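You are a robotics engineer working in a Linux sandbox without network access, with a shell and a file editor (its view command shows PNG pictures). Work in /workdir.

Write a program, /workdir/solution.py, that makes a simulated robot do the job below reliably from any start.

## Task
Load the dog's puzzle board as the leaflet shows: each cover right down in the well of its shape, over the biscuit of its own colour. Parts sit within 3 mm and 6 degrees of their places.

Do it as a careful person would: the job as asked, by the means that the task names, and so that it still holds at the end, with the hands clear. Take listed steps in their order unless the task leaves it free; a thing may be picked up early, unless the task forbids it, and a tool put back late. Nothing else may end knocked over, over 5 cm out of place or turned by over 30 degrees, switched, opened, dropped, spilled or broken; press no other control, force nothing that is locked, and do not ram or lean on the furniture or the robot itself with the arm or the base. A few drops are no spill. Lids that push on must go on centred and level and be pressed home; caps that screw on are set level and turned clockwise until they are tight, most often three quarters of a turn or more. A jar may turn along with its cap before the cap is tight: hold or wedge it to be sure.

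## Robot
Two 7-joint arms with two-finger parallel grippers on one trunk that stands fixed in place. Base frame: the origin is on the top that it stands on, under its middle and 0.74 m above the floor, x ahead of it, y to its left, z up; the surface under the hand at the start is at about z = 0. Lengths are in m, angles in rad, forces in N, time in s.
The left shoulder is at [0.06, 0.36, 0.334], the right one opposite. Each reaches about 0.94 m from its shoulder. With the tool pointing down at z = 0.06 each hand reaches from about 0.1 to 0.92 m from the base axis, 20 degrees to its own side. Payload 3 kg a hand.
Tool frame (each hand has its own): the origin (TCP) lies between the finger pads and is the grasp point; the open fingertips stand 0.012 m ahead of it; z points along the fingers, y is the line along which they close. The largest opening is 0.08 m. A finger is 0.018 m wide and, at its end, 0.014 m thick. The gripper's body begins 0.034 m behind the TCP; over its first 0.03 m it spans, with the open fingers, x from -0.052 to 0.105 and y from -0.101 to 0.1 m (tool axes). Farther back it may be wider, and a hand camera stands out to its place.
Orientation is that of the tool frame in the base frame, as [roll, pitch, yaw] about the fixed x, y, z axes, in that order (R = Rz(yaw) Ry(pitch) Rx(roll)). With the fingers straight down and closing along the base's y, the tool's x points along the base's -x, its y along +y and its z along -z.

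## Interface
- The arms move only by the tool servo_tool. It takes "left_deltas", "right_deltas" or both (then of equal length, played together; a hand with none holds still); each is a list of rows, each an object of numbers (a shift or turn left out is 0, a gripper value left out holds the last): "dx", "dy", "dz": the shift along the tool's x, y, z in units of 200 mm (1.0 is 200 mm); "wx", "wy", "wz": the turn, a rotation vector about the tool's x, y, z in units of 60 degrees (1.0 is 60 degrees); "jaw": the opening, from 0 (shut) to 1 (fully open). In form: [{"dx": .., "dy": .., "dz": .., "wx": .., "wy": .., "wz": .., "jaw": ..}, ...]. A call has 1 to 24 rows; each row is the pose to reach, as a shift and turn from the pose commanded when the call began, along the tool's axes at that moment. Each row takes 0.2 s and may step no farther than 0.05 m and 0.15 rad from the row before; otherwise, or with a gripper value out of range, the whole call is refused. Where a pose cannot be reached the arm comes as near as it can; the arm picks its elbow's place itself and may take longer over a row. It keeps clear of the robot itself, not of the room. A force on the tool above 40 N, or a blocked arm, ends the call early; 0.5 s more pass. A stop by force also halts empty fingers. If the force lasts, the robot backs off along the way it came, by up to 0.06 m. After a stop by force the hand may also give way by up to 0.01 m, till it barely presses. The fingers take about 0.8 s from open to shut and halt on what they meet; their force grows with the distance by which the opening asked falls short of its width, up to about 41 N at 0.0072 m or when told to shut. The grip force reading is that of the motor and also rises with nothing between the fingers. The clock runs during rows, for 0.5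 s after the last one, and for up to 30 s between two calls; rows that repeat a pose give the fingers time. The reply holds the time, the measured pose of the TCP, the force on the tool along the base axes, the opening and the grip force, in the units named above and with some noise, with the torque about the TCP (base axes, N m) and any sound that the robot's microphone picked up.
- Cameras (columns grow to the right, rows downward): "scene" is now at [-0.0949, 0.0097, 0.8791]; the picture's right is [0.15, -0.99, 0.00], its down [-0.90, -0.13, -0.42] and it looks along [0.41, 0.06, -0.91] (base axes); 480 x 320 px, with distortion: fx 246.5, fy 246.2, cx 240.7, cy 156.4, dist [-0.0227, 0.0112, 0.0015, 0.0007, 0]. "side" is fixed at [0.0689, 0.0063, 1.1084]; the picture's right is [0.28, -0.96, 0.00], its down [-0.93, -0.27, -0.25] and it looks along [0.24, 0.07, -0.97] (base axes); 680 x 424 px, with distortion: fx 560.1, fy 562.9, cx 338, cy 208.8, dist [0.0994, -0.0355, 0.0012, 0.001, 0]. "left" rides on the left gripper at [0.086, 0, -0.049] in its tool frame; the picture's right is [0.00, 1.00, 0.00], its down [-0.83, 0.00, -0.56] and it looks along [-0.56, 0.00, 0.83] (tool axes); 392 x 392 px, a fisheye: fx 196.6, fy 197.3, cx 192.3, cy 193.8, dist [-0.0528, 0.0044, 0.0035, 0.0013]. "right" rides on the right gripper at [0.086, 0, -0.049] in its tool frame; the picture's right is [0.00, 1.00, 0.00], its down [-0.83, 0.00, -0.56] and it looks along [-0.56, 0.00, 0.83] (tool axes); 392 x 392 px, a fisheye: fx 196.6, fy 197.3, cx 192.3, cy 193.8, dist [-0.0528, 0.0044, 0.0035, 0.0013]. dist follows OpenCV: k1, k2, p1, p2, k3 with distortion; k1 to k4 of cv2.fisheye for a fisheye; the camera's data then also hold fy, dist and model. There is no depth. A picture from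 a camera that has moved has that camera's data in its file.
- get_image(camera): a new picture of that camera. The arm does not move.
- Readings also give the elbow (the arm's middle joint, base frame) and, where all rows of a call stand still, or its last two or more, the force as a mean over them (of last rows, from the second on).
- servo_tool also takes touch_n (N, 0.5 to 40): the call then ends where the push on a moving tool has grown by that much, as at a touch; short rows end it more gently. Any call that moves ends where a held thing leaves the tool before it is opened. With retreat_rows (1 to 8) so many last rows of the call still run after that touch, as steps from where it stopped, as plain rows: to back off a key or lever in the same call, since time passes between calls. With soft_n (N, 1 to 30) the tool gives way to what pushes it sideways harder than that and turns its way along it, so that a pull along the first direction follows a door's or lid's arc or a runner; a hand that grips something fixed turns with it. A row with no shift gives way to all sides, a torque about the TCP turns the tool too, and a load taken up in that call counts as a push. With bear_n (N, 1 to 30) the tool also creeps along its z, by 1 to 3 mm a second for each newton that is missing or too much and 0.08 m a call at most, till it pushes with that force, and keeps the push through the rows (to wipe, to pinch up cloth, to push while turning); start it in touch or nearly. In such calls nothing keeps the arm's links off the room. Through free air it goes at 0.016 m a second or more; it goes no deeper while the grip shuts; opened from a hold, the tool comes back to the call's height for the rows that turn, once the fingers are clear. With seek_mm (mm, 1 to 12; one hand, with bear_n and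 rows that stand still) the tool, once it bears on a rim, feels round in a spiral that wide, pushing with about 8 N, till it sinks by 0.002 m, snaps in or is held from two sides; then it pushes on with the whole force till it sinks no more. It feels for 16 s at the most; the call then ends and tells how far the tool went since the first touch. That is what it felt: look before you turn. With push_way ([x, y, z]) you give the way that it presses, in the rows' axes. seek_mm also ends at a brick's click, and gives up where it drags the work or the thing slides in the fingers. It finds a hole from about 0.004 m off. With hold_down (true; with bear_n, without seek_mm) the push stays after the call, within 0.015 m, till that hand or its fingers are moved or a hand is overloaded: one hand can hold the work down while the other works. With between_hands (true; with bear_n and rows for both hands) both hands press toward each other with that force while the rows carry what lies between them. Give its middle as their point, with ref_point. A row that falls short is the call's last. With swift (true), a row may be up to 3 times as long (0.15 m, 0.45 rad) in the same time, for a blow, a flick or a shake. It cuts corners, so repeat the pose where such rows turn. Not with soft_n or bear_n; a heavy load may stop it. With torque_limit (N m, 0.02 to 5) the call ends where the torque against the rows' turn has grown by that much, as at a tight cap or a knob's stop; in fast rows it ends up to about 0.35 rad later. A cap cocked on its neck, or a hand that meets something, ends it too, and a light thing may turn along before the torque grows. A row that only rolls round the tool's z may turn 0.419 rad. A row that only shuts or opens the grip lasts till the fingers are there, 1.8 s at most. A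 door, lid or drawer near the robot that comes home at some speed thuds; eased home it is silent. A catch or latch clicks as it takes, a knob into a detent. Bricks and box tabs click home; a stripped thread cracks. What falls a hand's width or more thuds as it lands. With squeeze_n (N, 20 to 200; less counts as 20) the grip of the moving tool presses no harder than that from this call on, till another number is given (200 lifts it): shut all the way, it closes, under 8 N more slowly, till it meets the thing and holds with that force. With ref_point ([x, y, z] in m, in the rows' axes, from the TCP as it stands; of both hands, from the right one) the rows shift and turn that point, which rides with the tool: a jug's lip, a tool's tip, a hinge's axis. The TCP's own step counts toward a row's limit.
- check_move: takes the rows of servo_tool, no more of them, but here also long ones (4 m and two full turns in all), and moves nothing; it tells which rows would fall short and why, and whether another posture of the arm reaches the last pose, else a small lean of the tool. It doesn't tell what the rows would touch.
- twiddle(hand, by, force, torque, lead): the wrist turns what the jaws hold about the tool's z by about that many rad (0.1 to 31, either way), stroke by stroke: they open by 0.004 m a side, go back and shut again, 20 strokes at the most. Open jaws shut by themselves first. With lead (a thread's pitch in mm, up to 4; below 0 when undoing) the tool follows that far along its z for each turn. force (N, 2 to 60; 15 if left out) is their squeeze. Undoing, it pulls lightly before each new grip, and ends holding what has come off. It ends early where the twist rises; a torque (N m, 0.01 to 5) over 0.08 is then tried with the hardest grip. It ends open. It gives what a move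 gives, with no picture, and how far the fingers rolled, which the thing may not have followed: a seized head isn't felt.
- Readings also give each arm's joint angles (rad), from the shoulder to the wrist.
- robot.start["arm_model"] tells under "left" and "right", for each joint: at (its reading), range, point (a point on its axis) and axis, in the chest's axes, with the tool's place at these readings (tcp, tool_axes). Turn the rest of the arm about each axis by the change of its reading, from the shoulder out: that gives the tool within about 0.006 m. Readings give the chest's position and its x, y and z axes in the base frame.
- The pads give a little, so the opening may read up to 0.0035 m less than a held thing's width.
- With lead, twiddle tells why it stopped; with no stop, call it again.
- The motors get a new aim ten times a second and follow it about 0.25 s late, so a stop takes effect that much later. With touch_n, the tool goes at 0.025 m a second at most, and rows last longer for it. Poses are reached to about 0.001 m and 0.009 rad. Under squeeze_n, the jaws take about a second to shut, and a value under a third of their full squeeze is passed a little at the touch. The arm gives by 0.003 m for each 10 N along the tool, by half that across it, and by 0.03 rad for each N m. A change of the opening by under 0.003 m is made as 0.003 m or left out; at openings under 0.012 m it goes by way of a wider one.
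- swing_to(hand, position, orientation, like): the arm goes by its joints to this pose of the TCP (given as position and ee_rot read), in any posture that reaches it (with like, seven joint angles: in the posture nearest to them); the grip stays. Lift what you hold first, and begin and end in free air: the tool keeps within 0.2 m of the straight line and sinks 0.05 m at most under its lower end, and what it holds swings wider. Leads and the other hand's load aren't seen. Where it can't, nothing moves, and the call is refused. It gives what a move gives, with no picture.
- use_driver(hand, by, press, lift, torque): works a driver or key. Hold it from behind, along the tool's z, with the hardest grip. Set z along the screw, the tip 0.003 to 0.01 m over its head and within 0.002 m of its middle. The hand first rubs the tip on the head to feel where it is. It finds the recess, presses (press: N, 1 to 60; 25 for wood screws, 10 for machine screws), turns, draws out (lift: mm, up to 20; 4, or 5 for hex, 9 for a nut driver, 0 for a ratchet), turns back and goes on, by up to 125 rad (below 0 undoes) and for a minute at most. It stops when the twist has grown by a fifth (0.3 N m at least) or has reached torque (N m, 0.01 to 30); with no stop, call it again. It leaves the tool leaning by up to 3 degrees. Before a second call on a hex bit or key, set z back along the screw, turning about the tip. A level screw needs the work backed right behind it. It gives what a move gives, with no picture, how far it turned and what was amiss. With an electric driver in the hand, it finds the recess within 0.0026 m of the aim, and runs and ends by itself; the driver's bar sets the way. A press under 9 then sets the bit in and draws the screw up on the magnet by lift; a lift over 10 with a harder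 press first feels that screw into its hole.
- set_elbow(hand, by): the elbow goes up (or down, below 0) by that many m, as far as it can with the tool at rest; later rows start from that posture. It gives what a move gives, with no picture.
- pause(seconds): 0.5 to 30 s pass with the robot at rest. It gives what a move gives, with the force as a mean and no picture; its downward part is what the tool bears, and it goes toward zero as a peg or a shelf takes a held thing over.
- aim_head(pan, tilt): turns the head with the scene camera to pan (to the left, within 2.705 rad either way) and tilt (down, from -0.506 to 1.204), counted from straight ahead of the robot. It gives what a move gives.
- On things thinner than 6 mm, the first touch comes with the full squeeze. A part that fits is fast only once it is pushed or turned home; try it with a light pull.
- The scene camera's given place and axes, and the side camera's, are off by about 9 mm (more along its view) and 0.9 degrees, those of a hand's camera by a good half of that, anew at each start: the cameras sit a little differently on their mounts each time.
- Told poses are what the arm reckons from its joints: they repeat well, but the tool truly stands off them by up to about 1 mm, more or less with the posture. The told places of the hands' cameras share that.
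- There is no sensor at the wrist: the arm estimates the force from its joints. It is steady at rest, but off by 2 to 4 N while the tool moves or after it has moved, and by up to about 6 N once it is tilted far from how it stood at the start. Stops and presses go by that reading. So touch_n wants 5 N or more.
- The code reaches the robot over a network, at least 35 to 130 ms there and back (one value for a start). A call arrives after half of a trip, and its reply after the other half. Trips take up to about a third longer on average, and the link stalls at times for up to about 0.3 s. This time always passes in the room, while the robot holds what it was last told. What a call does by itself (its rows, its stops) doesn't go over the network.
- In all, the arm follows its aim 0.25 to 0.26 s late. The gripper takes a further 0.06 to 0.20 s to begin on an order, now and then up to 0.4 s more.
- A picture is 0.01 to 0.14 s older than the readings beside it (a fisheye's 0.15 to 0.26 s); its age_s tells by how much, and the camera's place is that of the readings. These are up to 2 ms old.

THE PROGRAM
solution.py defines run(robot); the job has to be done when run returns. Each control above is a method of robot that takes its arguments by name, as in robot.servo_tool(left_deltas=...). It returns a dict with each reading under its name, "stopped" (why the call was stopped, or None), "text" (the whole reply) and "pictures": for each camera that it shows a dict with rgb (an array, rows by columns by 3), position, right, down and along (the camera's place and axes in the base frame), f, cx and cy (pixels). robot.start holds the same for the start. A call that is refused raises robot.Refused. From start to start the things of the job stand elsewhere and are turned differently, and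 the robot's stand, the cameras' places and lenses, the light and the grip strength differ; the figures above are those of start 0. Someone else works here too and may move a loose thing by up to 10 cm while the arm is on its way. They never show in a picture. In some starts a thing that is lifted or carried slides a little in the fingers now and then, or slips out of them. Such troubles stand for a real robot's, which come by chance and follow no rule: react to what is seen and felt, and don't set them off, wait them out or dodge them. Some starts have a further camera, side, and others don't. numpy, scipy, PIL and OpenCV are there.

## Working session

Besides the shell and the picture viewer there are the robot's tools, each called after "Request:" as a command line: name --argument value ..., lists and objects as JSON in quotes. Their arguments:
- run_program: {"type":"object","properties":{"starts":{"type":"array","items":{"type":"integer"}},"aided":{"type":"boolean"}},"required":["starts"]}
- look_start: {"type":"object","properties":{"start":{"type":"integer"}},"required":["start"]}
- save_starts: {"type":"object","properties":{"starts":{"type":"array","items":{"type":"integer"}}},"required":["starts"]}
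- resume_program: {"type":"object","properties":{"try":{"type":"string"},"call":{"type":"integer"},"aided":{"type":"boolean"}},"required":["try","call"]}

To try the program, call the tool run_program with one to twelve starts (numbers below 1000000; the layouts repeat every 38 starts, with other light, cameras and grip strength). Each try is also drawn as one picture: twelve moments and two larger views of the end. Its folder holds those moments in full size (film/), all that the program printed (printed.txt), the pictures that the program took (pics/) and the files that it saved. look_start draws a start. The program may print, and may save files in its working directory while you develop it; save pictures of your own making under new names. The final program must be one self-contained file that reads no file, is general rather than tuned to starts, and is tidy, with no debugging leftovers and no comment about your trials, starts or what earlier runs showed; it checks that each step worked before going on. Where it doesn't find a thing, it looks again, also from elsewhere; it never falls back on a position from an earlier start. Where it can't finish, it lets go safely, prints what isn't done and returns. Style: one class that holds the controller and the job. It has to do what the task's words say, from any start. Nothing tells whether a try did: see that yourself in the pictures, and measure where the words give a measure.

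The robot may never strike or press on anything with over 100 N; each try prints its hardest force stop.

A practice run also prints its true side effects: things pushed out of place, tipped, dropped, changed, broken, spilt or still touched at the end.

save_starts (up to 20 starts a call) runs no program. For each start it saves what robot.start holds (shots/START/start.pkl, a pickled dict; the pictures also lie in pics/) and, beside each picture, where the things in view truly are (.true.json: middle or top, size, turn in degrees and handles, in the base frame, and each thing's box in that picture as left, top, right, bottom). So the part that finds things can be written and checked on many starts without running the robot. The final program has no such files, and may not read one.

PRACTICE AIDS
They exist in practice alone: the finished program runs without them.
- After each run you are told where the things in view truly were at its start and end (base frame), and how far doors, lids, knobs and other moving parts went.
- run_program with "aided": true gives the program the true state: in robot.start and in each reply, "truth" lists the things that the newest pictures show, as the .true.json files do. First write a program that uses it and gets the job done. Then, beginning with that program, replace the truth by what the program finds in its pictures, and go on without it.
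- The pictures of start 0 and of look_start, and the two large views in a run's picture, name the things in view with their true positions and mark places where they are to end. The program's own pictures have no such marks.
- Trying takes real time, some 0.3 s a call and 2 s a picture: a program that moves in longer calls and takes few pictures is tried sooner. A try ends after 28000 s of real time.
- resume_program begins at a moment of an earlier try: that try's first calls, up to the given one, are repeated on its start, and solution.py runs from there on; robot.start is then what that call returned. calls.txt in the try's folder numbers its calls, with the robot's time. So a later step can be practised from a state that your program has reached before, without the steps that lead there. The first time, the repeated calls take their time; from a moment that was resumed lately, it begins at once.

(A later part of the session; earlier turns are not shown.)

```bash
cd /workdir; cat src/d2_parts.py src/e_job.py
```

```text
# ---------------------------------------------------------------- seeing the parts

# For each colour, how it is told from wood: weights of red over green, green over blue, brightness and 1.
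COLOUR_WEIGHTS = {"black": (-20.9, -17.9, -3.2, -11.0), "red": (14.8, -18.5, -1.0, -7.4),
                  "green": (-33.7, 5.9, -3.1, -9.8), "white": (-20.0, -12.9, -0.4, -6.2),
                  "yellow": (-6.7, 28.0, -1.5, -6.7)}


def colour_maps(view):
    """How likely each pixel is of each colour, judged against the wood round it."""
    rgb, weights = gaussian_filter(view.rgb, (0.8, 0.8, 0)), np.array(list(COLOUR_WEIGHTS.values()), np.float32)
    red, green, blue = np.moveaxis(np.log((rgb + 10) / (300 - rgb)), -1, 0)
    traits = np.dstack([red - green, green - blue, green])
    traits -= np.median(traits[view.bench if view.bench.sum() > 500 else view.depth > 0], 0)
    wood = view.bench & (traits @ weights[:, :3].T + weights[:, 3] < 0).all(-1)
    around = cv2.GaussianBlur(np.dstack([traits * wood[..., None], wood]), (0, 0), 14)
    traits -= around[..., :3] / (around[..., 3:] + 0.02)
    odds = np.exp(np.minimum(traits @ weights[:, :3].T + weights[:, 3], 60))
    maps = dict(zip(COLOUR_WEIGHTS, np.moveaxis(odds / (1 + odds.sum(-1, keepdims=True)), -1, 0)))
    grey, light = maps["black"] + maps["white"], 0.5 + 0.5 * np.tanh(3 * (traits[..., 2] + 0.1))
    return dict(maps, black=grey * (1 - 0.7 * light), white=grey * (0.3 + 0.7 * light))


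def ahead(view, pose):
    """Whether the camera faces this place."""
    return unit(pose[:3, 3] - view.pose[:3, 3]) @ view.pose[:3, 2] > 0.45


def blur(view, pose):
    """The length of bench that one pixel covers at this place."""
    way = view.pose[:3, 3] - pose[..., :3, 3]
    return (way ** 2).sum(-1) / (np.maximum(way[..., 2], 0.01) * view.lens[1])


def outlines(view, thing, pose, floor=0.0):
    """The pixels round each solid of a thing, with all that lies under the floor raised to it."""
    return [project(view, np.maximum(apply(pose, solid), (-9, -9, floor))) for solid in thing.solids]


def paint(image, polygons, value):
    for pixels in polygons:
        cv2.fillConvexPoly(image, cv2.convexHull(np.round(pixels * 16).astype(np.int32)), value, shift=4)
    return image


def plain_level(thing, pose):
    """The height above which a thing shows its own colour; upright walls mirror the wood."""
    return pose[2, 3] + thing.plain if tilt(pose) < 0.1 else 0.0


def match(view, thing, pose, yaws, evidence, floor=0.0):
    """Shift and turn a thing on its level until its outline best covers the evidence (1 for, -1 against, 0 hidden)."""
    half, wide = 36, 72
    for turns in (yaws, (0, -0.08, 0.08), (0,)):
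        middle = middle_of(thing, pose)[None]
        centre = project(view, middle)[0]
        scale = 26 / np.linalg.norm(np.vstack(outlines(view, thing, pose)) - centre, axis=1).max()
        patch = cv2.warpAffine(evidence, np.c_[np.eye(2) * scale, wide - scale * centre], (2 * wide + 1,) * 2)
        found = []
        for yaw in turns:
            turned = flat(*middle[0, :2], yaw) @ flat(*-middle[0, :2], 0) @ pose
            template = np.zeros((2 * half + 1,) * 2, np.float32)
            for level, weight in ((floor, 0.35), (plain_level(thing, pose), 1)):
                paint(template, [(pixels - centre) * scale + half for pixels in outlines(view, thing, turned, max(level, floor))], weight)
            _, score, _, corner = cv2.minMaxLoc(cv2.matchTemplate(patch, template, cv2.TM_CCORR))
            found.append((score, corner, turned, template))
        _, (column, row), pose, template = max(found, key=lambda one: one[0])
        slope = (project(view, middle + 0.001 * np.eye(3)[:2]) - centre).T / 0.001
        shift = np.linalg.lstsq(slope, np.array([column + half - wide, row + half - wide]) / scale, rcond=None)[0]
        pose = flat(*shift, 0) @ pose
    window = patch[row:row + 2 * half + 1, column:column + 2 * half + 1]
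    coloured, ring = np.maximum(window, 0), cv2.dilate(template, np.ones((15, 15))) * (template == 0) > 0
    return SimpleNamespace(pose=pose, shown=(window[ring] != 0).mean(),
                           overlap=(template * coloured).sum() / ((template * abs(window)).sum() + coloured[ring].sum() + 1))


def votes(view, part, pose, evidence):
    """The evidence within the outline of a part's upper faces."""
    return evidence[paint(np.zeros(evidence.shape, np.uint8), outlines(view, part, pose, plain_level(part, pose)), 1) > 0]


def seen_edges(thing, eye):
    """The points on a thing's outline and creases that show from a place in its frame, and their directions."""
    found = []
    for index, (_, rows) in enumerate(thing.shape):
        points, _, one, other = np.moveaxis(rows, 1, 0)
        facing = [((eye - points) * normals).sum(1) > 0 for normals in (one, other)]
        rows = rows[(facing[0] != facing[1]) | (facing[0] & ((one * other).sum(1) < 0.85))]
        for planes, _ in thing.shape[:index] + thing.shape[index + 1:]:
            rate = (eye - rows[:, 0]) @ planes[:, :3].T + 1e-12
            crossing = (0.0003 - rows[:, 0] @ planes[:, :3].T - planes[:, 3]) / rate
            rows = rows[np.where(rate < 0, crossing, 0).max(1).clip(0) > np.where(rate > 0, crossing, 1).min(1)]
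        found.append(rows)
    return np.moveaxis(np.vstack(found), 1, 0)[:2]


def behind_board(view, board, points):
    """Which points the board hides."""
    eye, points = (np.linalg.inv(board) @ view.pose)[:3, 3], apply(np.linalg.inv(board), points)
    return (points[:, 2] < BOARD_TOP) & on_board_top(on_level(points, eye - points, BOARD_TOP))


def open_edges(view, thing, board, depth, pose):
    """Those of a thing's edge points that nothing hides, and their directions in the room."""
    points, ways = seen_edges(thing, (np.linalg.inv(pose) @ view.pose)[:3, 3])
    world = apply(pose, points)
    free = sample(depth, project(view, world)) > np.linalg.norm(world - view.pose[:3, 3], axis=1)
    free &= ~behind_board(view, board, world - UP * 0.0005)
    return points[free], ways[free] @ pose[:3, :3].T


def thing_marks(view, edges, pose, reach):
    """Points on a thing's edges, where the picture has them, and the way across each edge."""
    points, ways = edges(pose)
    cut = profiles(view, apply(pose, points), ways, reach)
    change = np.linalg.norm(np.gradient(cut.colours, axis=1), axis=-1)
    found, keep = strongest(cut, change, np.sqrt(change / (cut.colours.mean((1, 2))[:, None] + 15)), 0.15)
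    return SimpleNamespace(points=points[keep], found=found[keep], across=cut.across[keep], sought=len(points))


def rummage(view, edges, place, spread):
    """Of many likely changes to a thing's pose, the one that lays its edges on the strongest edges of the picture."""
    chance, best = np.random.default_rng(0), np.zeros((1, 6))
    for scale in (1, 0.5, 0.25):
        pose = place(best[0])
        points, ways = edges(pose)
        points, ways = (rows[::1 + len(rows) // 120] for rows in (points, ways))
        x, y = profiles(view, apply(pose, points), ways, 0).across.T
        tried = np.vstack([best, chance.choice(best, 500) + chance.normal(0, scale * spread, (500, 6))])
        contrast = (sample(view.contrast, project(view, apply(place(tried), points))) * np.c_[x * x, 2 * x * y, y * y]).sum(-1)
        strength = np.sqrt(np.sqrt(np.maximum(contrast, 0))).sum(1)
        best = tried[np.argsort(-strength * (1 - 0.008 * ((tried / spread) ** 2).sum(1)))[:12]]
    return best[0]


def fit_thing(view, thing, board, depth, pose, spread, about=None):
    """Fit a thing's edges from a guess; it may shift and turn by this spread, about its middle or in another frame."""
    about = frame(middle_of(thing, pose)) if about is None else about
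    inside, spread = np.linalg.inv(about) @ pose, np.maximum(spread, 1e-5)
    edges = partial(open_edges, view, thing, board, cv2.erode(depth, np.ones((5, 5))))

    def place(changes):
        return about @ nudge(changes) @ inside

    return align(view, partial(thing_marks, view, edges), place, spread, (2, 1.5), rummage(view, edges, place, spread))
# ---------------------------------------------------------------- the job

# What the robot keeps its hands away from: the foot of each arm, and the mast that bears the head.
BODY = [block(frame(), 0.03, 0, 0.104, 0.25, 0.03, y) for y in (0.36, -0.36)] + [
    block(frame(), 0, 0, 0.055, 0.06), block(frame(), 0.09, 0.026, 0, 0.108, -0.018),
    block(frame(), 0.055, 0, 0.04, 1.0, -0.06)]
PARKED_LINKS = {hand: arm_shape(hand, PARKED)[1] for hand in HANDS}
CAMERA = frame((0.086, 0, -0.049), turn(1, -0.593))
FULL_OPENING = 0.08
HOVER = 0.05
JAW_PLAY = 0.02
EASY = 3.0
TIPPED = 0.9
SQUEEZE = 20


class PuzzleLoader:
    """Finds the board and its parts, and loads the parts one by one."""

    def __init__(self, robot):
        self.robot = robot
        self.state = robot.start
        self.limits = np.array(robot.start["arm_model"]["right"]["range"]) + (0.03, -0.03)
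        self.aim = {hand: self.tool(hand) for hand in HANDS}
        self.mounts = {camera: np.eye(4) for camera in MOUNT_SPREAD}
        self.parts = [new_part(colour, kind) for kind in ("biscuit", "cover") for colour in WELLS]
        self.board = None
        self.room = []
        self.held = None
        self.lift = UP * HOVER
        self.chance = np.random.default_rng(0)

    # ------------------------------------------------------------ readings and plain moves

    def tool(self, hand):
        return frame(self.state[hand + "_position"], Rotation.from_euler("xyz", self.state[hand + "_ee_rot"]).as_matrix())

    def angles(self, hand):
        return np.array(self.state[hand + "_joint angles"])

    def opening(self, hand):
        return self.state[hand + "_opening"]

    def rows(self, hand, pose, step):
        """Rows for a straight move from the commanded pose."""
        change = np.linalg.inv(self.aim[hand]) @ pose
        shift, spin = change[:3, 3], Rotation.from_matrix(change[:3, :3]).as_rotvec()
        count = int(np.clip(np.ceil(max(np.linalg.norm(shift) / step, np.linalg.norm(spin) / 0.12)), 1, 24))
        whole = np.r_[shift / 0.2, spin / (np.pi / 3)]
        return [dict(zip(("dx", "dy", "dz", "wx", "wy", "wz"), (whole * row / count).tolist()))
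                for row in range(1, count + 1)]

    def move(self, hand, pose, step=0.02, **options):
        """Go straight to a pose; tell whether the move ran to its end."""
        self.state = self.robot.servo_tool(**{hand + "_deltas": self.rows(hand, pose, step)}, **options)
        self.aim[hand] = self.tool(hand) if self.state["stopped"] else pose
        self.check_hold()
        return not self.state["stopped"]

    def can_move(self, hand, pose):
        return "fall short" not in self.robot.check_move(**{hand + "_deltas": self.rows(hand, pose, 0.02)})["text"]

    def swing(self, hand, angles):
        pose = arm_shape(hand, angles)[0]
        self.state = self.robot.swing_to(hand=hand, position=pose[:3, 3].tolist(), like=angles.tolist(),
                                         orientation=Rotation.from_matrix(pose[:3, :3]).as_euler("xyz").tolist())
        self.aim[hand] = self.tool(hand) if self.state["stopped"] else pose
        self.check_hold()
        if self.state["stopped"]:
            raise RuntimeError(f"the {hand} arm was stopped: {self.state['stopped']}")

    def set_jaws(self, hand, opening, **options):
        self.state = self.robot.servo_tool(**{hand + "_deltas": [{"jaw": min(1.0, opening / FULL_OPENING)}]}, **options)

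    def check_hold(self):
        held = self.held
        if held and self.opening(held.hand) < 0.008:
            self.held = None
            self.lose(held.part, self.tool(held.hand))
            raise RuntimeError(f"the {held.part.name} slipped out of the fingers")

    # ------------------------------------------------------------ planning

    def obstacles(self, *without):
        seen = [part for part in self.parts if part.pose is not None and not any(part is one for one in without)]
        return room_blocks(*self.room) + [block(self.board, *BOARD_HALF, 0, BOARD_TOP)] + [b for part in seen for b in part_blocks(part, part.pose)]

    def hand_room(self, tools, balls, blocks):
        """What is left between the hand, at these poses, and everything that stands still."""
        middles, radii = apply(tools, balls[:, :3]), balls[:, 3]
        padded = radii + np.where(radii > 0.015, 0.005, 0.002)
        return np.minimum.reduce([gap(middles, padded, blocks), gap(middles, radii, BODY), (middles[..., 2] - radii).min(-1)])

    def arm_room(self, hand, angles, balls, blocks):
        """What is left between the whole arm, in these postures, and the room and the robot itself."""
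        tools, links = arm_shape(hand, angles)
        other = HANDS[hand == "left"]
        lower = np.concatenate([links[..., LOWER, :], apply(tools, balls[:len(GRIPPER_BALLS), :3])], -2)
        lower_radii = np.r_[LINK_RADII[LOWER], balls[:len(GRIPPER_BALLS), 3]]
        free = links[..., UPPER.stop:, :], LINK_RADII[UPPER.stop:]
        return np.minimum.reduce([
            self.hand_room(tools, balls, blocks), gap(*free, blocks) - 0.015, gap(*free, BODY),
            (free[0][..., 2] - free[1]).min(-1) - 0.015,
            ball_gap(lower, lower_radii, links[..., UPPER, :], LINK_RADII[UPPER]) - 0.045,
            ball_gap(*free, PARKED_LINKS[other], LINK_RADII) - 0.045])

    def posture(self, hand, pose, balls, blocks, near=None, budget=np.inf):
        """The best clear posture for a pose, and its cost; None if there is none."""
        options = postures(hand, pose, self.limits)
        cost = strain(options, self.limits)
        if near is not None:
            cost = cost + 3 * ((options - near) ** 2).sum(1)
        order = np.argsort(cost)[:np.count_nonzero(cost < budget)]
        for batch in (order[:1], order[1:250:6]):
            clear = batch[self.arm_room(hand, options[batch], balls, blocks) > 0] if len(batch) else batch
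            if len(clear):
                return SimpleNamespace(angles=options[clear[0]], cost=cost[clear[0]])
        return None

    def approach(self, hand, pose, balls, blocks, budget):
        """A posture from which the hand can go straight down, or else along its fingers, to a pose; or None."""
        low = self.posture(hand, pose, balls, blocks, budget=budget)
        for extra, lift in enumerate((UP * HOVER, pose[:3, 2] * HOVER / pose[2, 2])):
            if low and (not extra or self.hand_room(frame(np.outer((0.3, 0.6), lift)) @ pose, balls, blocks).min() > 0):
                high = self.posture(hand, frame(lift) @ pose, balls, blocks, near=low.angles, budget=budget - extra)
                if high:
                    return SimpleNamespace(angles=high.angles, lift=lift, cost=max(low.cost, high.cost) + extra)
        return None

    def seats(self, part):
        """The poses in which a part sits rightly on the board."""
        count = 6 if part.sides == ROUND else part.sides
        return np.array([self.board @ part.seat @ flat(0, 0, 2 * np.pi * k / count) for k in range(count)])

    def plan(self, part, source, targets, blocks, final, budget, tolls=0.0):
        """The cheapest hand, grip and target with which to take a part from source to one of the targets."""
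        best = None
        ways = 1.5 * np.linalg.norm((targets - source)[:, :2, 3], axis=1) + tolls
        targets, ways = targets[np.argsort(ways)], np.sort(ways)
        for grip in righting_grips(part, source) if tilt(source) > TIPPED else plain_grips(part.cover):
            if grip.cost + ways[0] > budget or (final and not grip.fits):
                break
            balls = hand_balls(grip.width + JAW_PLAY)
            if self.hand_room(source @ grip.pose, balls, blocks) < 0:
                continue
            outside = GRIPPER_BALLS / 1000 if final else balls
            free = self.hand_room(targets @ grip.pose, outside, blocks) > 0
            for hand in HANDS:
                if not free.any() or (hand, grip.number) in part.bad_grips:
                    continue
                start = self.approach(hand, source @ grip.pose, balls, blocks, budget - grip.cost - ways[0])
                for target, way in zip(targets[free], ways[free]) if start else ():
                    cost = grip.cost + start.cost + way
                    end = cost < budget and self.approach(hand, target @ grip.pose, outside, blocks, budget - cost)
                    if end and (cost := cost + end.cost + 0.15 * np.linalg.norm(start.angles - end.angles)) < budget:
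                        budget = cost - 0.3
                        best = SimpleNamespace(cost=cost, part=part, hand=hand, grip=grip, start=start, end=end,
                                               target=target, final=final)
        return best

    def plan_detour(self, part, blocks, budget, away_from=()):
        """A plan that sets a part down on a free spot: away from something, or else handy for its well."""
        spots = np.array(list(product(np.arange(0.15, 0.6, 0.02), np.arange(-0.54, 0.55, 0.02), [0.0])))
        spots = spots[gap(spots[:, None], 0.11, BODY + list(away_from)) > 0]
        room = gap(spots[:, None], np.linalg.norm(part.foot[0]), blocks)
        ways = np.linalg.norm(spots - part.pose[:3, 3], axis=1)
        tried, targets, tolls, stances = [], [], [], [(np.eye(4), 0.0)]
        if tilt(part.pose) > TIPPED:
            axis = unit(np.cross(part.pose[2, :3], UP))
            stances += [(resting(part, Rotation.from_rotvec(axis * left).as_matrix()), 3 * left) for left in (0.22, 0.42)]
        for index in np.argsort(ways - 4 * np.minimum(room, 0.06)):
            spot = spots[index]
            if room[index] < 0.018 or any(np.linalg.norm(spot - old) < 0.055 for old in tried):
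                continue
            tried.append(spot)
            for yaw in heading(part.pose) + np.radians([0, 45, 90, 135]):
                pose, toll = flat(*spot[:2], yaw), 0.0
                if not away_from:
                    onward = self.plan(part, pose, self.seats(part), blocks, True, 6.0)
                    toll = onward.cost if onward else 8 + 8 * np.linalg.norm(spot - self.board[:3, 3]) + 9 * (ways[index] < 0.05)
                for about, (stance, extra) in product((0, np.pi), stances):
                    targets.append(pose @ flat(0, 0, about) @ stance)
                    tolls.append(toll + extra)
            if np.count_nonzero(np.array(tolls) < EASY) >= 48:
                break
        return self.plan(part, part.pose, np.array(targets), blocks, False, budget, np.array(tolls)) if targets else None

    def plan_load(self, part, blocks):
        """Straight into the well where that is easy, else by way of a better grip."""
        direct = self.plan(part, part.pose, self.seats(part), blocks, True, 8.0)
        if direct and direct.cost < EASY + 1:
            return direct
        return self.plan_detour(part, blocks, direct.cost if direct else 25.0) or direct

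    def next_plan(self, part):
        """What to do next to get a part into its well: move it, or first move a part that hems it in."""
        plan = self.plan_load(part, self.obstacles(part))
        if plan and plan.cost < 9:
            return plan
        loose = [other for other in self.parts if other is not part and other.pose is not None
                 and not self.in_place(other) and np.linalg.norm((other.pose - part.pose)[:2, 3]) < 0.2]
        ideal = self.plan_load(part, self.obstacles(part, *loose))
        if ideal and (not plan or ideal.cost < plan.cost - 2):
            balls = hand_balls(ideal.grip.width + JAW_PLAY)
            for other in loose:
                if self.hand_room(part.pose @ ideal.grip.pose, balls, part_blocks(other, other.pose)) < 0:
                    clearing = self.plan_detour(other, self.obstacles(other), 8.0, [block(part.pose, 0, 0, 0.07, 1)])
                    if clearing:
                        return clearing
        if not plan:
            raise RuntimeError(f"no grip reaches the {part.name}")
        return plan

    def in_place(self, part):
        if part.pose is None:
            return False
        off = np.linalg.inv(self.board @ part.seat) @ part.pose
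        return np.linalg.norm(off[:3, 3]) < 0.0028 and tilt(off) < 0.09 and abs(wrap(heading(off), 2 * np.pi / part.sides)) < 0.095

    def route(self, hand, goal, balls, blocks):
        """Postures that lead to the goal by clear swings."""
        start = self.angles(hand)
        stops = [start, goal, PARKED]
        for angles, rise in product((start, (start + goal) / 2, goal), (0.02, 0.045, 0.09, 0.16)):
            higher = self.posture(hand, raised(arm_shape(hand, angles)[0], rise), balls, blocks, near=angles)
            stops += [higher.angles] if higher else []
        stops = np.array(stops)
        margin = np.minimum(self.arm_room(hand, stops[:2], balls, blocks).min() - 0.002, 0.008)
        length = np.linalg.norm(stops[:, None] - stops, axis=-1)
        length += 0.1 * (length > 0)
        height = arm_shape(hand, stops)[0][:, 2, 3]

        def reach(here, there):
            """The farthest clear posture on the straight way."""
            way = np.linspace(here, there, 2 + int(np.linalg.norm(there - here) / 0.04))
            blocked = np.flatnonzero(self.arm_room(hand, way, balls, blocks) <= margin)
            return way[max(blocked[0] - 3, 0)] if len(blocked) else there

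        @cache
        def clear(a, b):
            return a == b or np.array_equal(reach(stops[a], stops[b]), stops[b])

        def cost(pair):
            a, b = pair
            return length[0, a] + length[a, b] + length[b, 1] + 5 * max(height[a], height[b], *height[:2])

        for a, b in sorted(product(range(len(stops)), repeat=2), key=cost):
            if clear(0, a) and clear(b, 1) and clear(a, b):
                return stops[[index for index in dict.fromkeys((0, a, b, 1)) if index > 1] + [1]]
        spreads = self.chance.choice([0.2, 0.5, 1.0], (700, 1))
        aims = stops[self.chance.integers(3, size=len(spreads))] + self.chance.normal(0, spreads, (len(spreads), 7))
        found = winding_route(start, goal, np.clip(aims, *self.limits.T), reach)
        if not found:
            raise RuntimeError(f"the {hand} arm has no clear way")
        return found

    # ------------------------------------------------------------ planned moves

    def travel(self, hand, goal):
        """Swing to a posture, clear of everything, with the other arm out of the way."""
        if goal is not PARKED:
            self.park(HANDS[hand == "left"])
        balls, part = hand_balls(self.opening(hand)), self.held and self.held.part
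        if part:
            foot = np.vstack([along_edges(part.foot, 0.012)[0], part.foot[::1 + part.sides // 9]])
            rims = apply(self.held.pose, np.vstack([foot, foot + UP * part.plain]))
            balls = np.vstack([balls, np.c_[rims, np.full(len(rims), 0.002)]])
        here = self.angles(hand)
        for stop in self.route(hand, goal, balls, self.obstacles(part)):
            count = int(np.ceil((abs(stop - here) * (1, 1, 1, 1, 1, 1, 0.3)).max()))
            for angles in np.linspace(here, stop, count + 1)[1:]:
                self.swing(hand, angles)
            here = stop

    def park(self, hand):
        if np.linalg.norm(self.tool(hand) - arm_shape(hand, PARKED)[0]) > 0.05:
            self.travel(hand, PARKED)

    def point_camera(self, hand, point, height, yaws):
        """Bring a hand's camera to look at a point from above, at the first of these yaws that can be had."""
        balls, blocks = hand_balls(self.opening(hand)), self.obstacles()
        for rise, lean, yaw in product((0, 0.06), (0, 0.4), yaws):
            rotation = turn(2, yaw) @ turn(1, lean) @ DOWN
            pose = frame(point + UP * rise - rotation[:, 2] * height, rotation)
            found = self.hand_room(pose, balls, blocks) > 0.015 and self.posture(hand, pose, balls, blocks, budget=1.5)
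            if found:
                self.travel(hand, found.angles)
                return True
        return False
```

```bash
cd /workdir; cat src/f_look.py src/g_steps.py
```

```text
    # ------------------------------------------------------------ looking

    def look(self, camera):
        """A new picture, taken at rest, with the robot as it stood in it."""
        self.state = self.robot.pause(seconds=0.5)
        view = new_view(camera, self.robot.get_image(camera=camera)["pictures"][camera])
        view.boxes, balls = body_boxes(), []
        for hand in HANDS:
            balls.append(np.c_[arm_shape(hand, self.angles(hand))[1], LINK_RADII + 0.008])
            if hand == camera:
                view.boxes += gripper_boxes(self.tool(hand), self.opening(hand))
            else:
                gripper = hand_balls(self.opening(hand))
                balls.append(np.c_[apply(self.tool(hand), gripper[:, :3]), gripper[:, 3] + 0.005])
        view.balls = np.vstack(balls)
        return self.prepare(view)

    def on_bench(self, points):
        """Which points are on the bench, as told by the carton in its corner; before that is found, near its middle."""
        x, y = points[..., 0], points[..., 1]
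        if not self.room:
            return (x > 0) & (x < 0.4) & (abs(y) < 0.5)
        corner = self.room[1][:2, 3] + (0.1, 0.2)
        return (x > -0.05) & (x < corner[0]) & (y < corner[1]) & (y > corner[1] - 1.28)

    def prepare(self, view):
        """Work out, by what is known now, where a picture was taken from and where it shows the bench."""
        view.pose = view.told @ self.mounts[view.camera]
        view.depth = depth_of(view, view.boxes + (room_boxes(*self.room) if self.room else []), view.balls)
        view.ways = view.rays @ view.pose[:3, :3].T
        ground = on_level(view.pose[:3, 3], view.ways, 0)
        view.bench = (view.depth > 8) & self.on_bench(ground)
        if self.board is not None:
            board = box(self.board, (*np.negative(BOARD_HALF), 0), (*BOARD_HALF, BOARD_TOP))
            view.bench |= depth_of(view, [board]) < np.minimum(view.depth, 8)
        view.colours = colour_maps(view)
        return view

    def where(self, part):
        """The pose of a part, also while it is held; None if it is not known or is under a cover."""
        if self.held and self.held.part is part:
            return self.tool(self.held.hand) @ self.held.pose
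        return None if self.covered(part) else part.pose

    def covered(self, part):
        return not part.cover and self.in_place(part) and any(
            other.cover and other.colour == part.colour and self.in_place(other) for other in self.parts)

    def behind_parts(self, view, depth, parts):
        """A depth picture to which these parts are added."""
        for part in parts:
            pose = self.where(part)
            if pose is not None and ahead(view, pose):
                mask = paint(np.zeros(depth.shape, np.uint8), outlines(view, part, pose, self.floor(part, pose)), 1)
                distance = np.linalg.norm(apply(pose, part.corners) - view.pose[:3, 3], axis=1).min()
                depth = np.where(cv2.dilate(mask, np.ones((3, 3))), np.minimum(depth, distance), depth)
        return depth

    def floor(self, part, pose):
        """The height under which the board hides a part that stands in a well."""
        if (abs(middle_of(part, np.linalg.inv(self.board) @ pose)[:2]) < BOARD_HALF).all():
            return BOARD_TOP if part.cover else WELL_FLOOR
        return 0.0

    def evidence(self, view, part):
        """For each pixel: 1 if it shows this part's colour, -1 if it shows something else, 0 if it can't tell."""
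        others = [other for other in self.parts if other is not part]
        alike = [other for other in others if other.colour == part.colour or {other.colour, part.colour} == {"black", "white"}]
        free = np.full(view.depth.shape, np.float32(9))
        evidence = (2 * view.colours[part.colour] - 1) * view.bench * (self.behind_parts(view, free, alike) > 8)
        return np.where(self.behind_parts(view, free, others) > 8, evidence, np.maximum(evidence, 0)).astype(np.float32)

    def guesses(self, view, part, evidence):
        """Where the part may stand, going by the patches of its colour that are about its size."""
        _, _, stats, middles = cv2.connectedComponentsWithStats((evidence > 0).astype(np.uint8))
        eye, found = view.pose[:3, 3], []
        for area, (column, row) in zip(stats[1:, cv2.CC_STAT_AREA], middles[1:].round().astype(int)):
            way = view.ways[row, column]
            pixels = (view.lens[1] / np.linalg.norm(on_level(eye, way, 0.02) - eye)) ** 2
            size = area / (pixels * (0.0036 if part.cover else 0.0008))
            if area > 5 and 0.2 < size < 3:
                found += [(abs(np.log(size)), pose) for pose in self.stands(part, eye, way)]
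        return [pose for _, pose in sorted(found, key=lambda one: one[0])[:6]]

    def stands(self, part, eye, way):
        """The poses, on the bench, on the board or in a well, in which a part's middle lies on this line of sight."""
        for level in (0, BOARD_TOP, part.seat[2, 3]):
            pose = flat(*on_level(eye, way, level + part.middle[2])[:2], 0, level)
            place = (np.linalg.inv(self.board) @ pose)[:2, 3]
            from_well = min(np.linalg.norm(place - well[:2]) for well in WELLS.values())
            if level == (0 if (abs(place) > BOARD_HALF).any() else part.seat[2, 3] if from_well < 0.012 else BOARD_TOP):
                yield pose

    def fit_part(self, view, part, pose, evidence, spread=(0.003, 0.003, 0, 0, 0, 0.08)):
        """Fit a part's edges from a guess; its merit is nil unless enough of them show and its colour bears it out."""
        depth = self.behind_parts(view, view.depth, [other for other in self.parts if other is not part])
        fit = fit_thing(view, part, self.board, depth, pose, spread)
        fit.merit = fit.share * (fit.hits > 25 and votes(view, part, fit.pose, evidence).sum() > 0)
        return fit

    def match_part(self, view, part, pose, evidence, yaws=None):
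        yaws = np.arange(0, 2 * np.pi / part.sides, 0.25) if yaws is None else yaws
        return match(view, part, pose, yaws, evidence, self.floor(part, pose))

    def odd_fits(self, view, part, pose, evidence):
        """Fits of a part that shows about here, but tipped over or askew."""
        eye, tried, fits = view.pose[:3, 3], [], []
        for stand in self.stands(part, eye, middle_of(part, pose) - eye):
            upright = self.match_part(view, part, stand, evidence).pose
            fits.append(self.fit_part(view, part, upright, evidence, (0.005, 0.005, 0.005, 0.15, 0.15, 0.1)))
            for rotation, yaw in product(part.tipped, np.arange(8 if part.cover else 4) * np.pi / 4):
                guess = stand @ flat(0, 0, yaw) @ resting(part, rotation)
                tried.append(self.match_part(view, part, guess, evidence, (-0.26, 0, 0.26)))
        tried = sorted(tried, key=lambda one: -one.overlap)[:6]
        return fits + [self.fit_part(view, part, one.pose, evidence, (0.003, 0.003, 0, 0, 0, 0.15)) for one in tried]

    def recognise(self, view, part, guesses, evidence, odd):
        """The exact pose of a part that is thought to be near these poses, or None; odd, it may also have tipped."""
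        best = max((self.fit_part(view, part, pose, evidence) for pose in guesses), key=lambda fit: fit.merit)
        if odd and best.merit < 0.68:
            other = max(self.odd_fits(view, part, guesses[-1], evidence), key=lambda fit: fit.merit, default=best)
            best = other if other.merit > max(0.55, best.merit + 0.1) else best
        return best.pose if best.merit > 0.42 else None

    def locate(self, view, part):
        """Look for a part wherever its colour shows, unless it is known better; forget a place that is seen empty."""
        evidence = self.evidence(view, part)
        if part.pose is not None and ahead(view, part.pose):
            said = votes(view, part, part.pose, evidence)
            if said.sum() > 0 and blur(view, part.pose) > part.blur:
                return
            if len(said) > 60 and said.mean() < -0.8 and blur(view, part.pose) < (0.005 if part.cover else 0.002):
                self.lose(part, part.pose)
        if self.in_place(part):
            return
        tried = [self.match_part(view, part, pose, evidence) for pose in self.guesses(view, part, evidence)]
        least, roughest = (0.5 if part.cover else 0.7, 0.008) if part.pose is None else (0.85, 0.003)
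        for found in sorted(tried, key=lambda one: -one.overlap):
            pose, rough = found.pose, blur(view, found.pose)
            odd = part.last is not None and rough < 0.002
            if found.overlap < (0.45 if odd else 0.6) or found.shown < least or rough > roughest:
                continue
            if rough < 0.002:
                pose = self.recognise(view, part, [pose], evidence, odd)
            if pose is not None:
                if part.pose is None or np.linalg.norm((pose - part.pose)[:3, 3]) > 0.008 + 5 * rough:
                    part.blur, part.bad_grips = np.inf, set()
                if rough < part.blur:
                    part.pose, part.blur = pose, rough
                return
        if part.pose is None:
            part.unseen &= (sample(evidence, project(view, SPOTS)) > -0.9) | (blur(view, frame(SPOTS)) > 0.002)

    def lose(self, part, near):
        """Note that a part has to be looked for anew, first near this pose."""
        part.pose, part.last, part.unseen = None, near[:3, 3], np.ones(len(SPOTS), bool)

    def notice(self, view, but=None):
        """Update all parts that stand in a picture, the covers first."""
        for part in self.parts[::-1]:
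            if part is not but and not self.covered(part):
                self.locate(view, part)

    def inspect(self, hand, part):
        """Find the exact pose of the part under a hand, or that it is not there."""
        view = self.look(hand)
        if part.pose[2, 3] > 0.004:
            self.track_board(view)
        self.notice(view, but=part)
        evidence = self.evidence(view, part)
        guesses = [part.pose, self.match_part(view, part, part.pose, evidence).pose]
        part.pose, part.blur = self.recognise(view, part, guesses, evidence, True), blur(view, part.pose)
        if part.pose is None:
            self.lose(part, guesses[0])
            self.locate(view, part)
        return view

    def sight(self, hand):
        """Measure, in one picture, how the held part sits in the fingers and where the board is."""
        view, held, tool = self.look(hand), self.held, self.tool(hand)
        spread = np.array([0.0015, 0.0003, 0.0015, 0.008, 0.03, 0.05 if held.part.cover else 0.01])
        near, far = (fit_thing(view, held.part, self.board, view.depth, tool @ held.pose, spread * k, tool) for k in (1, 3))
        fit = far if far.hits > 1.2 * near.hits else near
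        if fit.share > 0.42:
            held.pose = np.linalg.inv(tool) @ fit.pose
        if not self.track_board(view):
            raise RuntimeError("the board is not where it was")
        self.notice(view, but=held.part)

    def track_board(self, view):
        """Fit the board anew, and move what stands on it along; False if it is not seen."""
        depth = self.behind_parts(view, view.depth, self.parts)
        fit = fit_board(view, depth, self.board, 5, 1e-5)
        if fit.share < 0.65 and (guess := find_board(view)) is not None:
            fit = fit_board(view, depth, guess, 8, 1e-5)
        if fit.share < 0.65 or fit.hits < 30:
            return False
        board = flat(*fit.pose[:2, 3], heading(fit.pose))
        for part in self.parts:
            if part.pose is not None and part.pose[2, 3] > 0.004:
                part.pose = board @ np.linalg.inv(self.board) @ part.pose
        self.board = board
        return True

    def search(self, part):
        """Look for a part with the head's camera, then with the hands', first near where it was last."""
        for hand in HANDS:
            self.park(hand)
        self.notice(self.look("scene"))
        part.unseen &= self.on_bench(SPOTS) & (gap(SPOTS[:, None], 0.02, BODY + room_blocks(*self.room)) > 0)
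        ways = np.linalg.norm(SPOTS - (self.board[:3, 3] / 2 if part.last is None else part.last), axis=1)
        while part.pose is None and part.unseen.any():
            spot = SPOTS[np.where(part.unseen, ways, 9).argmin()]
            part.unseen &= np.linalg.norm(SPOTS - spot, axis=1) > 0.05
            for hand in HANDS if spot[1] > 0 else HANDS[::-1]:
                if self.point_camera(hand, spot, 0.16, (0, 0.8, -0.8, np.pi, 1.6, -1.6)):
                    self.notice(self.look(hand))
                    break
        if part.pose is None:
            part.unseen[:] = True
            raise RuntimeError(f"the {part.name} is nowhere to be seen")

    def find_room(self, view):
        """Find the leaflet behind the board, and a carton to either side of it."""
        self.room = []
        view, found = self.prepare(view), []
        for thing, aside in zip(new_room(), (0, 0.45, -0.45)):
            whole = cv2.morphologyEx(np.float32(view.colours[thing.colour] > 0.5), cv2.MORPH_CLOSE, np.ones((15, 15)))
            evidence = (2 * whole * (view.colours["red"] < 0.5) - 1) * (view.depth > 8)
            guess = flat(*self.board[:2, 3] + (0.22, aside), -np.pi / 2)
            rough = match(view, thing, guess, np.radians([0, -5, 5, -10, 10]), evidence)
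            if rough.overlap < 0.55:
                raise RuntimeError(f"the {thing.name} is not seen")
            found.append(fit_thing(view, thing, self.board, view.depth, rough.pose, (0.006, 0.006, 0, 0, 0, 0.03)).pose)
            paint(view.depth, outlines(view, thing, found[-1]), 0.5)
        self.room = found

    def board_in(self, view, guess, reach):
        """A fit of the board that allows for a camera whose errors aren't known yet."""
        fit = guess is not None and fit_board(view, view.depth, guess, reach, 0.008)
        if not fit or fit.share < 0.6:
            raise RuntimeError(f"the {view.camera} camera doesn't show the board")
        return fit

    def survey(self):
        """Find the board, the room and the parts, and learn from the board how the cameras sit."""
        overview = self.look("scene")
        fits = [self.board_in(overview, find_board(overview), 3)]
        self.board, self.mounts = fit_mounts(fits, flat(*fits[0].pose[:2, 3], heading(fits[0].pose)))
        self.find_room(overview)
        for hand, (height, yaw) in product(HANDS, ((0.17, 0.0), (0.1, 0.9), (0.1, -0.9))):
            if self.point_camera(hand, self.board[:3, 3] + UP * BOARD_TOP, height, yaw + np.array([0, 0.3, -0.3, np.pi, 1.6, -1.6])):
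                view = self.look(hand)
                fits.append(self.board_in(view, find_board(view) if len(fits) == 1 else self.board, 12))
                self.board, self.mounts = fit_mounts(fits, self.board)
                if len(fits) == 2:
                    self.find_room(overview)
        self.find_room(overview)
        for fit in fits:
            if np.median(abs(misses(self.prepare(fit.view), fit.marks, self.board))) > 0.8:
                raise RuntimeError("the pictures of the board don't agree")
            self.notice(fit.view)
    # ------------------------------------------------------------ taking and putting

    def rise(self, hand):
        """Go back up, out from among the things."""
        self.move(hand, frame(self.lift) @ self.aim[hand])

    def descend(self, hand, pose, force):
        """Go down to a pose until something is felt, and felt again if that is early; give the height that is left."""
        left = np.inf
        for _ in range(4):
            self.move(hand, pose, step=0.005, touch_n=force)
            before, left = left, self.tool(hand)[2, 3] - pose[2, 3]
            if left < 0.0042 or before - left < 0.001:
                break
        return left

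    def take(self, plan):
        """Look at the part from close by, grip it and lift it. False if it lies otherwise than planned."""
        part, hand, grip = plan.part, plan.hand, plan.grip
        self.set_jaws(hand, grip.width + JAW_PLAY)
        try:
            self.travel(hand, plan.start.angles)
        except (RuntimeError, self.robot.Refused):
            part.bad_grips.add((hand, grip.number))
            raise
        planned, self.lift = part.pose, plan.start.lift
        self.inspect(hand, part)
        if part.pose is None:
            raise RuntimeError(f"the {part.name} is no longer where it was")
        part.pose = nearest_turn(part, part.pose, planned)
        change = np.linalg.inv(planned) @ part.pose
        upright_knob = part.cover and tilt(planned) < 0.1
        pose = (frame((part.pose - planned)[:3, 3]) @ planned if upright_knob else part.pose) @ grip.pose
        if (np.linalg.norm(change[:3, 3]) > 0.008 or abs(heading(change)) > 0.2 or tilt(change) > 0.2
                or self.hand_room(pose, hand_balls(self.opening(hand)), self.obstacles(part)) < -0.0015):
            return False
        self.move(hand, frame(0.7 * self.lift) @ pose)
        if not self.can_move(hand, pose):
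            part.bad_grips.add((hand, grip.number))
            raise RuntimeError(f"the {hand} arm can't get down to the {part.name}")
        if self.descend(hand, pose, 10) > 0.003:
            raise RuntimeError(f"the {hand} hand met something above the {part.name}")
        self.set_jaws(hand, 0, squeeze_n=SQUEEZE)
        if abs(self.opening(hand) + 0.001 - grip.width) > 0.004:
            self.set_jaws(hand, min(grip.width + JAW_PLAY, self.opening(hand) + 0.02))
            raise RuntimeError(f"the fingers didn't close on the {part.name}")
        inside = np.linalg.inv(self.tool(hand)) @ part.pose
        inside[1, 3] = 0
        if not part.cover:
            inside = inside @ flat(0, 0, wrap(np.arctan2(-inside[1, 0], inside[1, 1]), np.pi / 2))
        self.held = SimpleNamespace(hand=hand, part=part, pose=inside, origin=part.pose, start=plan.start)
        self.rise(hand)
        return True

    def release(self, play):
        """Open the fingers and rise; a part that is nearly upright is taken to settle on its foot."""
        held, self.held = self.held, None
        pose = self.tool(held.hand) @ held.pose
        if tilt(pose) < 0.6:
            lowest = apply(pose, held.part.foot)[:, 2].min()
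            level = min((0, held.part.seat[2, 3], BOARD_TOP), key=lambda height: abs(height - lowest))
            pose = flat(*pose[:2, 3], heading(pose), level)
        held.part.pose, held.part.bad_grips = pose, set()
        self.set_jaws(held.hand, self.opening(held.hand) + play)
        self.rise(held.hand)

    def set_down(self, target):
        """Stand the held part on the bench, below where it hangs."""
        hand = self.held.hand
        height = (self.aim[hand] @ self.held.pose)[2, 3] - target[2, 3]
        self.descend(hand, frame(-self.lift * (height + 0.002) / HOVER) @ self.aim[hand], 6)
        self.release(JAW_PLAY)

    def insert(self):
        """Line the held part up with its well, and lower it until it sits on the floor."""
        hand, part = self.held.hand, self.held.part
        for attempt in range(4):
            self.sight(hand)
            seat = nearest_turn(part, self.board @ part.seat, self.tool(hand) @ self.held.pose)
            pose = seat @ np.linalg.inv(self.held.pose)
            if np.linalg.norm((pose - self.tool(hand))[:2, 3]) > 0.02:
                raise RuntimeError("the board has been moved")
            self.move(hand, raised(pose, 0.024))
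            left = self.descend(hand, raised(pose, -0.003), 6) - 0.003
            if left > 0.004 and attempt > 0:
                self.move(hand, self.aim[hand], bear_n=6, seek_mm=3)
                left = self.tool(hand)[2, 3] - pose[2, 3]
            if left < 0.004:
                self.release(JAW_PLAY if part.cover else 0.005)
                return
            self.move(hand, raised(pose, HOVER - 0.01))
        raise RuntimeError(f"the {part.name} doesn't go into its well")

    def put(self, plan):
        self.travel(plan.hand, plan.end.angles)
        self.lift = plan.end.lift
        if plan.final:
            self.insert()
        else:
            self.set_down(plan.target)
        self.inspect(plan.hand, plan.part)

    def let_go(self):
        """Put back what is still held, and lift both hands clear."""
        if self.held:
            try:
                self.travel(self.held.hand, self.held.start.angles)
            except (RuntimeError, self.robot.Refused) as trouble:
                print(trouble)
        if self.held:
            self.set_down(self.held.origin)
        for hand in HANDS:
            if self.tool(hand)[2, 3] < 0.065:
                self.rise(hand)

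    # ------------------------------------------------------------ the whole job

    def load(self, part):
        """Work on one part until it is seen to be in its place."""
        for _ in range(14):
            try:
                self.let_go()
                if part.pose is None:
                    self.search(part)
                if self.in_place(part):
                    return
                plan = self.next_plan(part)
                if self.take(plan):
                    self.put(plan)
            except (RuntimeError, self.robot.Refused) as trouble:
                print(trouble)

    def work(self):
        for hand in HANDS:
            self.move(hand, raised(self.aim[hand], 0.06), step=0.03)
            self.swing(hand, PARKED)
        self.survey()
        for part in self.parts:
            self.load(part)
        self.let_go()
        for hand in HANDS:
            self.park(hand)
        left = [part.name for part in self.parts if not self.in_place(part)]
        print("Not in place: " + ", ".join(left) if left else "The board is loaded.")


def run(robot):
    PuzzleLoader(robot).work()
```

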